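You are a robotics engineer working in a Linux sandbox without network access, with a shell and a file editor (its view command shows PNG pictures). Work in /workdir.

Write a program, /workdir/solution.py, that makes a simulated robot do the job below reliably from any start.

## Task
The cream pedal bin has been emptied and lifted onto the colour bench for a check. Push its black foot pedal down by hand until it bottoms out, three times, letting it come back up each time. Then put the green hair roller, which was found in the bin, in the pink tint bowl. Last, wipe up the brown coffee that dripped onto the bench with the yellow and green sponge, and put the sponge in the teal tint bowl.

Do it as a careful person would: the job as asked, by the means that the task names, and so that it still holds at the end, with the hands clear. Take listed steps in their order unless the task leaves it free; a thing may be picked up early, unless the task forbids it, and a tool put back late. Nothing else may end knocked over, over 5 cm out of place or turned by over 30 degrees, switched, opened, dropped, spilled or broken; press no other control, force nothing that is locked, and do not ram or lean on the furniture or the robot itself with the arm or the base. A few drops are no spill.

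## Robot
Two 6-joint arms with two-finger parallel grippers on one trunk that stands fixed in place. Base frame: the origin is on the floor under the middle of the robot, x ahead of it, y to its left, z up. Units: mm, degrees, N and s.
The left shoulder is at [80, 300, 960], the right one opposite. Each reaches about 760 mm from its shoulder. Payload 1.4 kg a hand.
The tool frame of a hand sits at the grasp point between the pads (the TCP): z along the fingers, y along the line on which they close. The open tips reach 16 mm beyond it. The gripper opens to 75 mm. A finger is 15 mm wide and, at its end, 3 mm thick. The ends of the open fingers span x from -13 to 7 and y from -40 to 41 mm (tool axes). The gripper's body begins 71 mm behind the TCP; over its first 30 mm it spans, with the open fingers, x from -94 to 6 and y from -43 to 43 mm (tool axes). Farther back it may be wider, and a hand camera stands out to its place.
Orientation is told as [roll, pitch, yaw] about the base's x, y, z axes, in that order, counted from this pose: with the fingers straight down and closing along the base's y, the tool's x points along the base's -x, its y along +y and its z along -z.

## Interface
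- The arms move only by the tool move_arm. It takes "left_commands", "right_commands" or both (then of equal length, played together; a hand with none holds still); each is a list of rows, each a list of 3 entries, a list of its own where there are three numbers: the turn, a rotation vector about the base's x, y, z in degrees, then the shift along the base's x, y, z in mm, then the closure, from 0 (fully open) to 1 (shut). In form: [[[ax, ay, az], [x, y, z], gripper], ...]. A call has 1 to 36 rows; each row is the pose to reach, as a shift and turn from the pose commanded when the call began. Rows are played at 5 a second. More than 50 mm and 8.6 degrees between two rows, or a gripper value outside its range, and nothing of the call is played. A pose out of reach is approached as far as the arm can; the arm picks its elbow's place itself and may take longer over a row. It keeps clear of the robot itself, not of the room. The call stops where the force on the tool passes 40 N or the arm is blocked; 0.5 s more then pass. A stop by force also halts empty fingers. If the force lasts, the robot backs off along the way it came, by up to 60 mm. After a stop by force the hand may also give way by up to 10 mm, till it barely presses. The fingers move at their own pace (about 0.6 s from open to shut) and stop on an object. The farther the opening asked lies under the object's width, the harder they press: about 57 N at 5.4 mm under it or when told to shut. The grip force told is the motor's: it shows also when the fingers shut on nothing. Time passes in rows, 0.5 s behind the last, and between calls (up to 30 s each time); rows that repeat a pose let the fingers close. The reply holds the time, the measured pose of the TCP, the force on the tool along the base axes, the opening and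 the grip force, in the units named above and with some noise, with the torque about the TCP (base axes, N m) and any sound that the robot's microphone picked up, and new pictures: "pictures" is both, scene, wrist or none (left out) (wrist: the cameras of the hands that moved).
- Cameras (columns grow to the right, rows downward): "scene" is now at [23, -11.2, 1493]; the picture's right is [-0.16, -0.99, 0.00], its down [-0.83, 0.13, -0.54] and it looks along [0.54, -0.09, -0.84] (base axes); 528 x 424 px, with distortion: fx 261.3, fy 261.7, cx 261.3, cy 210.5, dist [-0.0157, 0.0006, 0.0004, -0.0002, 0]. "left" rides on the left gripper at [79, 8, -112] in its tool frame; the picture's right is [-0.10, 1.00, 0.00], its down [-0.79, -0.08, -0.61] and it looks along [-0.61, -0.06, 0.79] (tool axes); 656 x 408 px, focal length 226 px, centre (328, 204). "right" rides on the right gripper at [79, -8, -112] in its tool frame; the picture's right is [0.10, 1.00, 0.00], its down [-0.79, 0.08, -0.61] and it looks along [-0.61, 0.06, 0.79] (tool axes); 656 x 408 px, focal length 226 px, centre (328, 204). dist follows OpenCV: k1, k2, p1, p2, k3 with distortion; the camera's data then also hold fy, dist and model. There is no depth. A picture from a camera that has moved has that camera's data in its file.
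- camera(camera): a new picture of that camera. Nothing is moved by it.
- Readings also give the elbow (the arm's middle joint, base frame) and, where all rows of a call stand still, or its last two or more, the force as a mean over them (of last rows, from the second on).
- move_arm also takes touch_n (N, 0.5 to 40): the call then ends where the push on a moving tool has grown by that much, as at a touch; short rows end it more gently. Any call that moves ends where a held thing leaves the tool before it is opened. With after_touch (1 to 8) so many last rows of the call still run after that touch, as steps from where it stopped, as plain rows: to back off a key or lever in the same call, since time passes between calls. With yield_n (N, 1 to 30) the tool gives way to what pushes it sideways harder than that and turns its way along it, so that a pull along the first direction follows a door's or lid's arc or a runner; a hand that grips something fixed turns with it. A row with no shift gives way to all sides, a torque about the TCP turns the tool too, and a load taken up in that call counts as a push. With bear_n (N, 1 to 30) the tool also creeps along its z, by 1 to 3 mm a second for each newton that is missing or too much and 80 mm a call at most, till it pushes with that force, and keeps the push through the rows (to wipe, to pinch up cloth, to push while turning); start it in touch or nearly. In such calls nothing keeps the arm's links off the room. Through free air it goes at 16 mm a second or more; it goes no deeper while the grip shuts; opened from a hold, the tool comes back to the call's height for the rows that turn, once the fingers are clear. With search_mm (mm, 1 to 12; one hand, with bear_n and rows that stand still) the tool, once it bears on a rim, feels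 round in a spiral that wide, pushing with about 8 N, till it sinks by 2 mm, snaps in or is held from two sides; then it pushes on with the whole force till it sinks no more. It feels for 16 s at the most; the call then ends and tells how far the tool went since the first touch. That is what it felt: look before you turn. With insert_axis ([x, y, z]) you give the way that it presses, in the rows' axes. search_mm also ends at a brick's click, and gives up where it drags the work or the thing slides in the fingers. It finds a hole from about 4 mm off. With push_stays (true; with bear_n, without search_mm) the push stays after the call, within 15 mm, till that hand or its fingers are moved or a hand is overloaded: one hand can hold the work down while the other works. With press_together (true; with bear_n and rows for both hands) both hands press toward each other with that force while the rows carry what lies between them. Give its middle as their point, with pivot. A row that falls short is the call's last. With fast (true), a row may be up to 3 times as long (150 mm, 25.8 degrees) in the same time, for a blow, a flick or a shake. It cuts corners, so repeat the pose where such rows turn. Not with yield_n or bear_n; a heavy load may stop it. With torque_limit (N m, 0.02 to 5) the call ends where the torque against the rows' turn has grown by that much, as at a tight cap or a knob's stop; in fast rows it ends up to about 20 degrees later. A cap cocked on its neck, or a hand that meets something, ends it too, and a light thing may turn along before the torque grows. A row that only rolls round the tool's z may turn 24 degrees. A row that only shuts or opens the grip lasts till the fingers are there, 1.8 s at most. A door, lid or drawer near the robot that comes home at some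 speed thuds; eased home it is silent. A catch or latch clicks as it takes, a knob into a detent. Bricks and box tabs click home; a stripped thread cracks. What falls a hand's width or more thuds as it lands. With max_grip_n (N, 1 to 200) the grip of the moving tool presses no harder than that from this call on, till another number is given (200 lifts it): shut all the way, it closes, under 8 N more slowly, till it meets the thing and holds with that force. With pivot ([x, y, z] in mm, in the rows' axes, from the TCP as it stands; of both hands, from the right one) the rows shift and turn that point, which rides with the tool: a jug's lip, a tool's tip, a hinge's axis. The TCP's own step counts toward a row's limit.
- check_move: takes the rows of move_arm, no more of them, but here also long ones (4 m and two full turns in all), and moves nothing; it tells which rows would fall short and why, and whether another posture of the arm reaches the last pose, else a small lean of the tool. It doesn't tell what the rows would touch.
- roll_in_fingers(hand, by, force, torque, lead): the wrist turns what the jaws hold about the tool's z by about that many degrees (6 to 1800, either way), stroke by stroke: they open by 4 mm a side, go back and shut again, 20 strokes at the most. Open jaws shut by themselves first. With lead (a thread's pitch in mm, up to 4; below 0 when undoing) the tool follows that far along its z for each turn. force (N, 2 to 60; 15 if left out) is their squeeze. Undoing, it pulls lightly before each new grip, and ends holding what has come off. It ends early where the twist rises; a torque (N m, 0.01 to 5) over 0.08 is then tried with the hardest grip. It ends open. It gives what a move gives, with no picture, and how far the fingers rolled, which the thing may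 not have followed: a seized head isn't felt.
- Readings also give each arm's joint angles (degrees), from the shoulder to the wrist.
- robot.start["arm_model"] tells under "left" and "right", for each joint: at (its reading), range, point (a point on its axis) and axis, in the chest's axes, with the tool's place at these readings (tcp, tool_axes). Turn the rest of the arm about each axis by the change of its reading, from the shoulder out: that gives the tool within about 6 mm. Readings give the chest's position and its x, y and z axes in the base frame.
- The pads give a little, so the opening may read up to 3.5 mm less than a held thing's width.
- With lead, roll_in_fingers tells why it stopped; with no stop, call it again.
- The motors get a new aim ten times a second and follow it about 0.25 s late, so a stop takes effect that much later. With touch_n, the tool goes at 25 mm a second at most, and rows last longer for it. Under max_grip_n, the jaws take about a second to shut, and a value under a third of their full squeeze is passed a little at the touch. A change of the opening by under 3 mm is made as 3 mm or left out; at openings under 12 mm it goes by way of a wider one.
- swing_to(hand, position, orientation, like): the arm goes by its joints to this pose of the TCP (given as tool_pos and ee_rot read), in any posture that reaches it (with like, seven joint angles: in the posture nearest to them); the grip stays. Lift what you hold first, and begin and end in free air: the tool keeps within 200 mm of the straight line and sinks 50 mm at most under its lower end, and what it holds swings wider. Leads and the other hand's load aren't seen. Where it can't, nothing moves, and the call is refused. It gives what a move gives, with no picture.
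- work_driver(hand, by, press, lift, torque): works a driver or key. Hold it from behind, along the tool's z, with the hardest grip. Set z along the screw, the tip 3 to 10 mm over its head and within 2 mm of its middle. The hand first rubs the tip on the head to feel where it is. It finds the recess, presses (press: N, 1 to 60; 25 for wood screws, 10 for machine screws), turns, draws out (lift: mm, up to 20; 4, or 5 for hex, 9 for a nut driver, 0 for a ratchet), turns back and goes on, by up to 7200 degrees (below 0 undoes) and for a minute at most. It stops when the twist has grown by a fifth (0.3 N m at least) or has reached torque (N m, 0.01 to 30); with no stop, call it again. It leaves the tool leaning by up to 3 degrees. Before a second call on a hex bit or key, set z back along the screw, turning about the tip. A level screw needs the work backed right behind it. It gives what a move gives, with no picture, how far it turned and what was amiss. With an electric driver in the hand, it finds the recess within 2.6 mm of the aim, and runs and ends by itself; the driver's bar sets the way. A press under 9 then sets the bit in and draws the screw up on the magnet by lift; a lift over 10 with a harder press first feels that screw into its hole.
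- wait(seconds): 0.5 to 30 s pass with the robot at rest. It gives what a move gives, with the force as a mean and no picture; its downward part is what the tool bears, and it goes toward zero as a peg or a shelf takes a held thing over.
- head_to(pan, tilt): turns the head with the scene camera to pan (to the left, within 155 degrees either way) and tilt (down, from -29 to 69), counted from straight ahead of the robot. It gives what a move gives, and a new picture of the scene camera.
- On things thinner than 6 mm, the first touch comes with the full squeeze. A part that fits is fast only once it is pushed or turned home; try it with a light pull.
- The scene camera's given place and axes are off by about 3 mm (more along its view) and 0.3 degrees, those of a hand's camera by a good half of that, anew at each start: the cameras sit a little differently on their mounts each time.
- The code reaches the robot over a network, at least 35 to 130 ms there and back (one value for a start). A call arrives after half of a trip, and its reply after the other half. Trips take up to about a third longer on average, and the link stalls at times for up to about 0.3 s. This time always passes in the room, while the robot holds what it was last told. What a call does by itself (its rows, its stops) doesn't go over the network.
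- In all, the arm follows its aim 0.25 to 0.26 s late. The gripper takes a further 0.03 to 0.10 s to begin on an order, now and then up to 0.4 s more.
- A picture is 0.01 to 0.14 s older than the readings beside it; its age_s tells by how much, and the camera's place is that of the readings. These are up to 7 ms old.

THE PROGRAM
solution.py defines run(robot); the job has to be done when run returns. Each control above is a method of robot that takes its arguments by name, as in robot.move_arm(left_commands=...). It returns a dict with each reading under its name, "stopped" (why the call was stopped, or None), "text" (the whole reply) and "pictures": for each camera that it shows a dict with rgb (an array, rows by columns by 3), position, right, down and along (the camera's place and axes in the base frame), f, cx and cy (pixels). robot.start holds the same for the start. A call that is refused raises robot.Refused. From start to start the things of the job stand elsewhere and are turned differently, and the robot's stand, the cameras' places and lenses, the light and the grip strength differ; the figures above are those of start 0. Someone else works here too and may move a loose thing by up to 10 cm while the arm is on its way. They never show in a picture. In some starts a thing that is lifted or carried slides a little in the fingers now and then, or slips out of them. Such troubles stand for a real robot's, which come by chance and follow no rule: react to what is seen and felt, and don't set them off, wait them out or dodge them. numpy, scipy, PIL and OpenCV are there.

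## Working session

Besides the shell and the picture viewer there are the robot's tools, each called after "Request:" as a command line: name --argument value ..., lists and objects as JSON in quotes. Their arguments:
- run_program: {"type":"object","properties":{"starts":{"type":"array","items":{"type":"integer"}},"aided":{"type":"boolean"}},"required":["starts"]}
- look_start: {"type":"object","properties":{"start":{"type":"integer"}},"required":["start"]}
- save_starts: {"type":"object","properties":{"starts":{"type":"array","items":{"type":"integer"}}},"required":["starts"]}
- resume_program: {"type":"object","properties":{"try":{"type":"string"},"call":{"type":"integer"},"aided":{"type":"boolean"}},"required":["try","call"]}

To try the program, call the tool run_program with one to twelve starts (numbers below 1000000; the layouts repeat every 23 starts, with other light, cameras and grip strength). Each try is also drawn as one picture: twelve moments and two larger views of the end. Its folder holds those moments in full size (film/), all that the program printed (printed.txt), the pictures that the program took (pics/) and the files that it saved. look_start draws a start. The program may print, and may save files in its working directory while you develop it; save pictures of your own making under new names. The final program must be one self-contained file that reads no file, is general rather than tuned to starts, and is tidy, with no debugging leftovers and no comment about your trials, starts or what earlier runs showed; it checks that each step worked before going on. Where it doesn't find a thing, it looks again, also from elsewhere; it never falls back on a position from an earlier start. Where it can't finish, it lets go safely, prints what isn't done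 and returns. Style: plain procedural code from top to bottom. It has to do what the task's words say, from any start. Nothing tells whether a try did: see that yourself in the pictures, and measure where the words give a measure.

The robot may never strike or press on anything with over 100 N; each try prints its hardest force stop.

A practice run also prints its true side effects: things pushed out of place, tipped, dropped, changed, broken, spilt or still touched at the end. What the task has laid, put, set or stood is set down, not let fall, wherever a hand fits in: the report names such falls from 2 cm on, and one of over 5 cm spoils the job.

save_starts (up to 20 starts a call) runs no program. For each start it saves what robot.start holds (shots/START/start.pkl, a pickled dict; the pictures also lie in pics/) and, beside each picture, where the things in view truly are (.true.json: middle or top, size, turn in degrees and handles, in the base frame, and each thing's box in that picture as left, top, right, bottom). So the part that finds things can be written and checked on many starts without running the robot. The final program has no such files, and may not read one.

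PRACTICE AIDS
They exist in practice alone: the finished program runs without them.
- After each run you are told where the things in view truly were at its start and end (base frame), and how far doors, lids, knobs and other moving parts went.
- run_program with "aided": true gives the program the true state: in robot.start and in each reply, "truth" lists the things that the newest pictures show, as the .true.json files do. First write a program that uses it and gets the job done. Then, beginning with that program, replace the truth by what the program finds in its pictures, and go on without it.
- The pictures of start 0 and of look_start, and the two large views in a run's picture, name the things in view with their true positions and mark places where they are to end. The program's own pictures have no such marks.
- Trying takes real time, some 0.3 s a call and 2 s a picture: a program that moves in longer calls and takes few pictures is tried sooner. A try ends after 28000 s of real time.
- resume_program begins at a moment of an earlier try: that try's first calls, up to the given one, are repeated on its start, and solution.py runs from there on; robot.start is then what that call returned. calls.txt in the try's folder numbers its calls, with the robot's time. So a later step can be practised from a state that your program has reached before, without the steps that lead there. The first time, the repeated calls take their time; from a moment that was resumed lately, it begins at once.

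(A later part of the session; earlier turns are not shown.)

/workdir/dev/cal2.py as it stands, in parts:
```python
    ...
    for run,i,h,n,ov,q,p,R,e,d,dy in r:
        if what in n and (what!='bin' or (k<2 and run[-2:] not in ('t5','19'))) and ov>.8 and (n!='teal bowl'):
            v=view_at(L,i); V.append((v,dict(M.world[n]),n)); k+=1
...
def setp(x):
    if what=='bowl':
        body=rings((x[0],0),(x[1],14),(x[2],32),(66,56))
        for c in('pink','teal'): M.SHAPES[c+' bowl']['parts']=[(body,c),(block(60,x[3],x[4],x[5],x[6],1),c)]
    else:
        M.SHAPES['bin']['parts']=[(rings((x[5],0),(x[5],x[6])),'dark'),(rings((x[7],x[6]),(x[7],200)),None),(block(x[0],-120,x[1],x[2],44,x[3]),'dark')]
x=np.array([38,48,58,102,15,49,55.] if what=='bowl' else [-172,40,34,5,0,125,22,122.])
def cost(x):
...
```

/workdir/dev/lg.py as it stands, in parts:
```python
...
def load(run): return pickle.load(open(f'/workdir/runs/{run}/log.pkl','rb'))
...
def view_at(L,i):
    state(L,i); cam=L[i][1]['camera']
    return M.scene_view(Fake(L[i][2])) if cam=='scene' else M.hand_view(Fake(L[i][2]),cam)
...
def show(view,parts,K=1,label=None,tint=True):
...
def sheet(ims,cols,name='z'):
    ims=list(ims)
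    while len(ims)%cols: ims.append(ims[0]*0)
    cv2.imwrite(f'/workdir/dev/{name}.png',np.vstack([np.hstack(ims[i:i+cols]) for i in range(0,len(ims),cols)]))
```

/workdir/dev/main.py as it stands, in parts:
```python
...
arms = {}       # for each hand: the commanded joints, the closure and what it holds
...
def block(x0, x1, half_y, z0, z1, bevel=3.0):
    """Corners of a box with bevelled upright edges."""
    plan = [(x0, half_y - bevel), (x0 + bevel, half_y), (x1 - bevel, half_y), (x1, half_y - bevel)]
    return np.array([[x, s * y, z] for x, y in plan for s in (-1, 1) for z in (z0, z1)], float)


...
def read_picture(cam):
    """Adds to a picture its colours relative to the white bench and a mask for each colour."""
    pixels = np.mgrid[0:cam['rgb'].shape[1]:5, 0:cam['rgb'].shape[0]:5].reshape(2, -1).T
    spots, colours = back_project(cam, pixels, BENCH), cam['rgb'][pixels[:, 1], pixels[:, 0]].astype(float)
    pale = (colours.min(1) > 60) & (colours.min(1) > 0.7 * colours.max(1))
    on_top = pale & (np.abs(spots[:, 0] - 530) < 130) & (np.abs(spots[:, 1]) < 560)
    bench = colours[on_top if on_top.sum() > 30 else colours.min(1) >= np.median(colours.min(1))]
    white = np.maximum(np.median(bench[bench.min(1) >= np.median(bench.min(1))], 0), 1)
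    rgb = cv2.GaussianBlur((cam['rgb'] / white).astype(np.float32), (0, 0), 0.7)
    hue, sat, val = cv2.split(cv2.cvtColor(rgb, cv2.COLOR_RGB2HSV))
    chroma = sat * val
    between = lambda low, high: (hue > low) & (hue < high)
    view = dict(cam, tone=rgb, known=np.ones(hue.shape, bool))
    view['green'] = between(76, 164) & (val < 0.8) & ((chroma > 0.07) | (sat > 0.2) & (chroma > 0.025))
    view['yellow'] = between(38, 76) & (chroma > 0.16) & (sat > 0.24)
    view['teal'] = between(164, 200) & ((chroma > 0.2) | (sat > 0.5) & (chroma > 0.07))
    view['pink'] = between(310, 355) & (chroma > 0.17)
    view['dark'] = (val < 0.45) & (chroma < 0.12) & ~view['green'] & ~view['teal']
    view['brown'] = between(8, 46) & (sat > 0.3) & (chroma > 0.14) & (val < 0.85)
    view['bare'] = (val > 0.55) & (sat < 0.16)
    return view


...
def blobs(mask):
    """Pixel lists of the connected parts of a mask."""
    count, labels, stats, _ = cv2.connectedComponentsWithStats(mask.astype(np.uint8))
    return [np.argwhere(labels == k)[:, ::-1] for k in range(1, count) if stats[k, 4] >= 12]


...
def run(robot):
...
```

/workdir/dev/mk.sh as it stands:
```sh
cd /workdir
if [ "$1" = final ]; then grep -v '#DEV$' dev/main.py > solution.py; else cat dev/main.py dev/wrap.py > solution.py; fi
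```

View /workdir/dev/z.png

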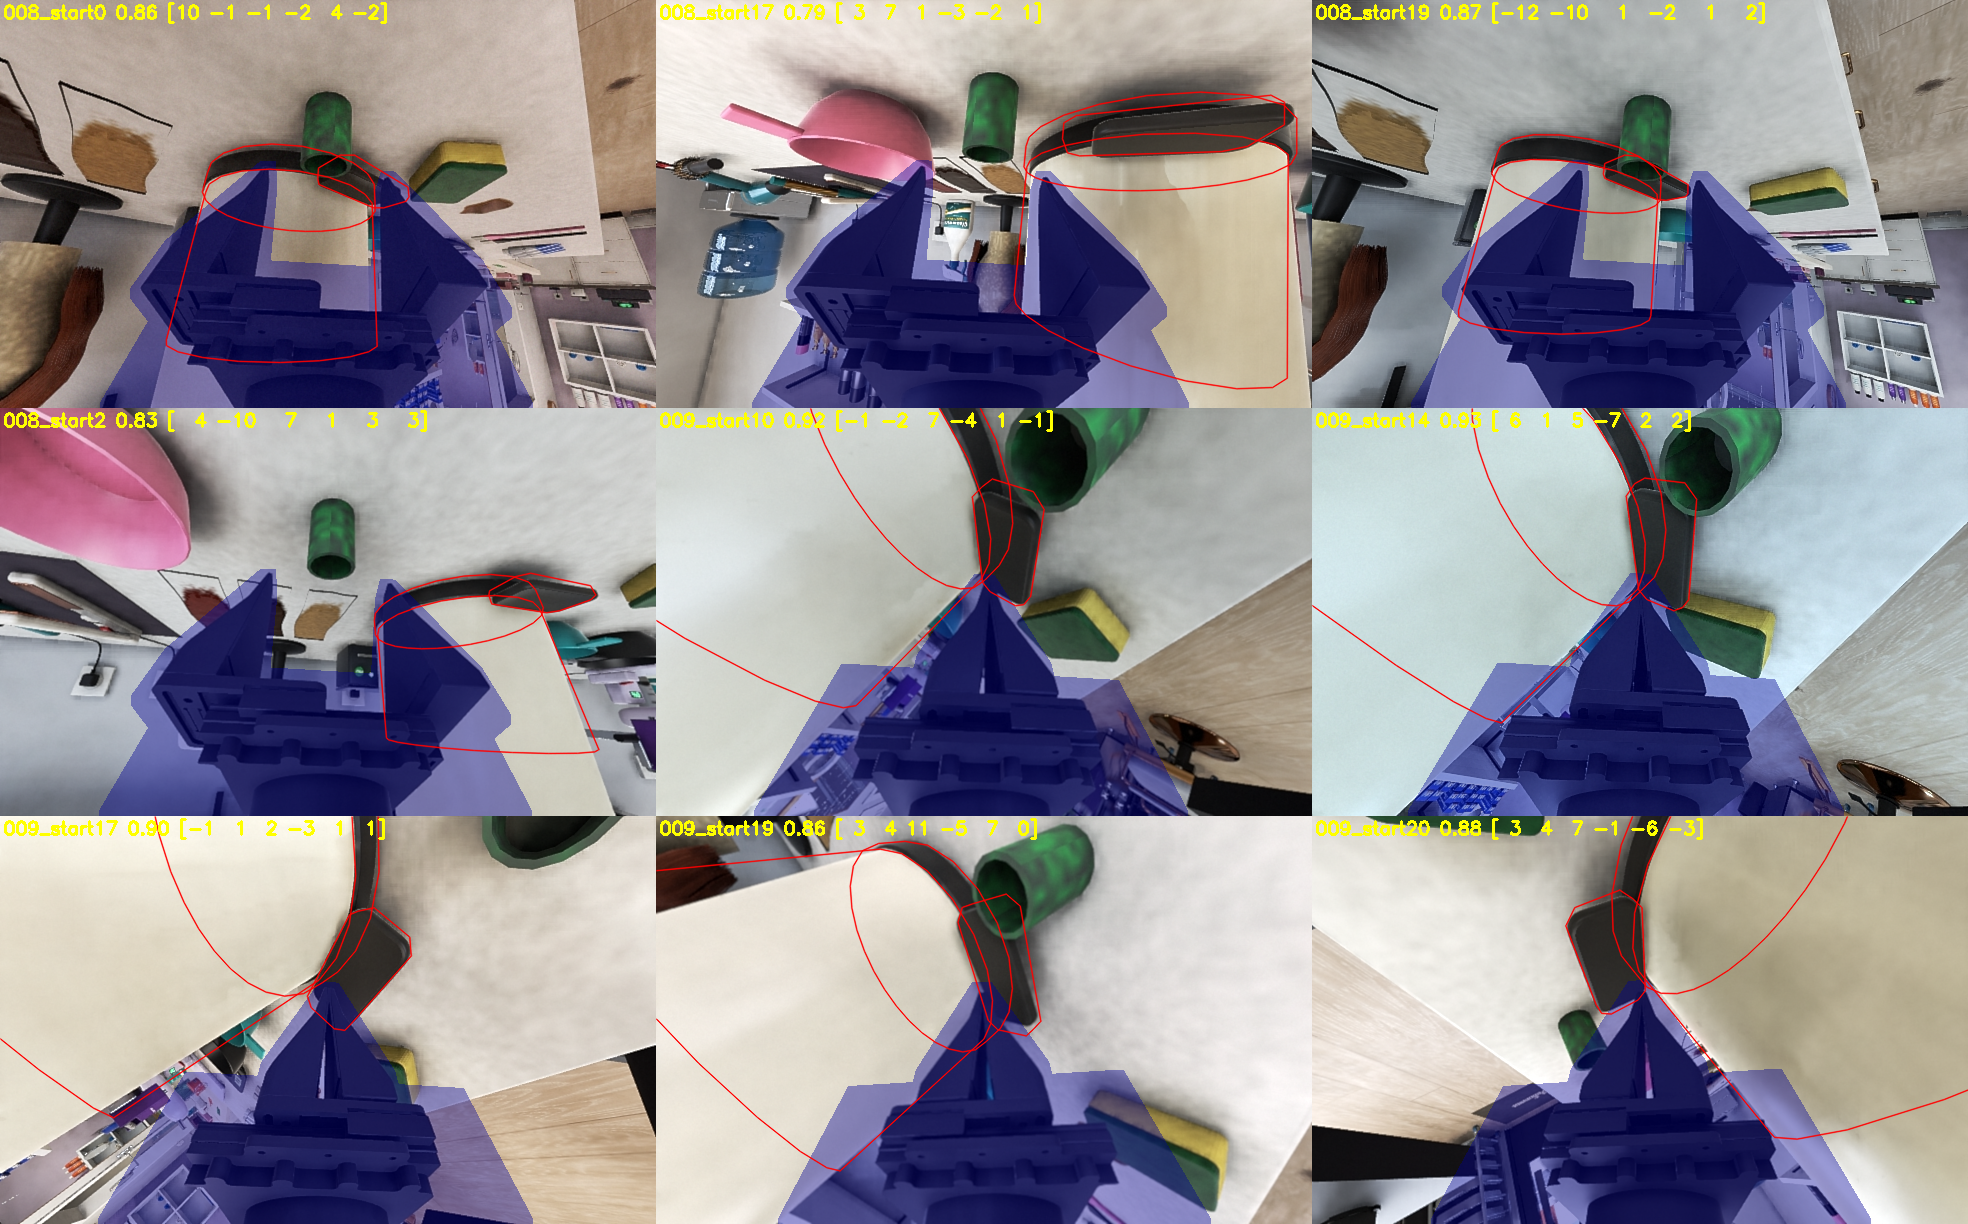

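```bash
cd /workdir && export OMP_NUM_THREADS=1; python - <<'EOF'
s=open('dev/main.py').read()
s=s.replace("""    view['dark'] = (val < 0.45) & (chroma < 0.12) & ~view['green'] & ~view['teal']
""","""    dark = (val < 0.45) & (chroma < 0.12) & ~view['teal']
    for blob in blobs(cv2.morphologyEx(view['green'].astype(np.uint8), cv2.MORPH_OPEN, np.ones((3, 3)))):
        outline = cv2.convexHull(blob.astype(np.int32))
        if len(blob) > 0.55 * cv2.contourArea(outline):
            view['green'] |= dark & (cv2.fillConvexPoly(np.zeros(dark.shape, np.uint8), outline, 1) > 0)
    view['dark'] = dark & ~view['green']
""")
open('dev/main.py','w').write(s)
s=open('dev/cal2.py').read()
s=s.replace("(k<2 and run[-2:] not in ('t5','19'))","(k<2 and i<20)").replace("[-172,40,34,5,0,125,22,122.]","[-172,45,34,6,0,125,24,122.]").replace("j==4","j in (1,4)").replace("block(x[0],-120,","block(x[0],-124,")
open('dev/cal2.py','w').write(s)
EOF
timeout 560 python dev/cal2.py bin
```

```text
16 -0.8989581689238548
2 [-170.   45.   32.    6.    0.  125.   28.  122.] -0.9103779122233391
1 [-170.   45.   32.    6.    0.  123.   28.  122.] -0.9168102033436298
1 [-170.   45.   32.    6.    0.  123.   28.  122.] -0.9168102033436298
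0.5 [-170.   45.   32.    6.    0.  123.   28.  122.] -0.9168102033436298
```

```bash
cd /workdir && export OMP_NUM_THREADS=1; cat > /tmp/v3.py <<'EOF'
import sys,json; sys.path.insert(0,'/workdir/dev')
from lg import *
res=pickle.load(open('dev/errs.pkl','rb'))
ims=[]
for r in res:
    L=load(r[0][0]); 
    for run,i,h,n,ov,q,p,R,e,d,dy in r:
        if n=='teal bowl':
            v=view_at(L,i); H=M.arms[h]['held']; P=p+H['points']@R.T; k=len(P)//2
            ims.append(show(v,[(P[:k],'yellow'),(P[k:],'green')],1,f'{run} {i}',tint=False)); break
sheet(ims,3)
EOF
python /tmp/v3.py
```

```text
(no output)
```

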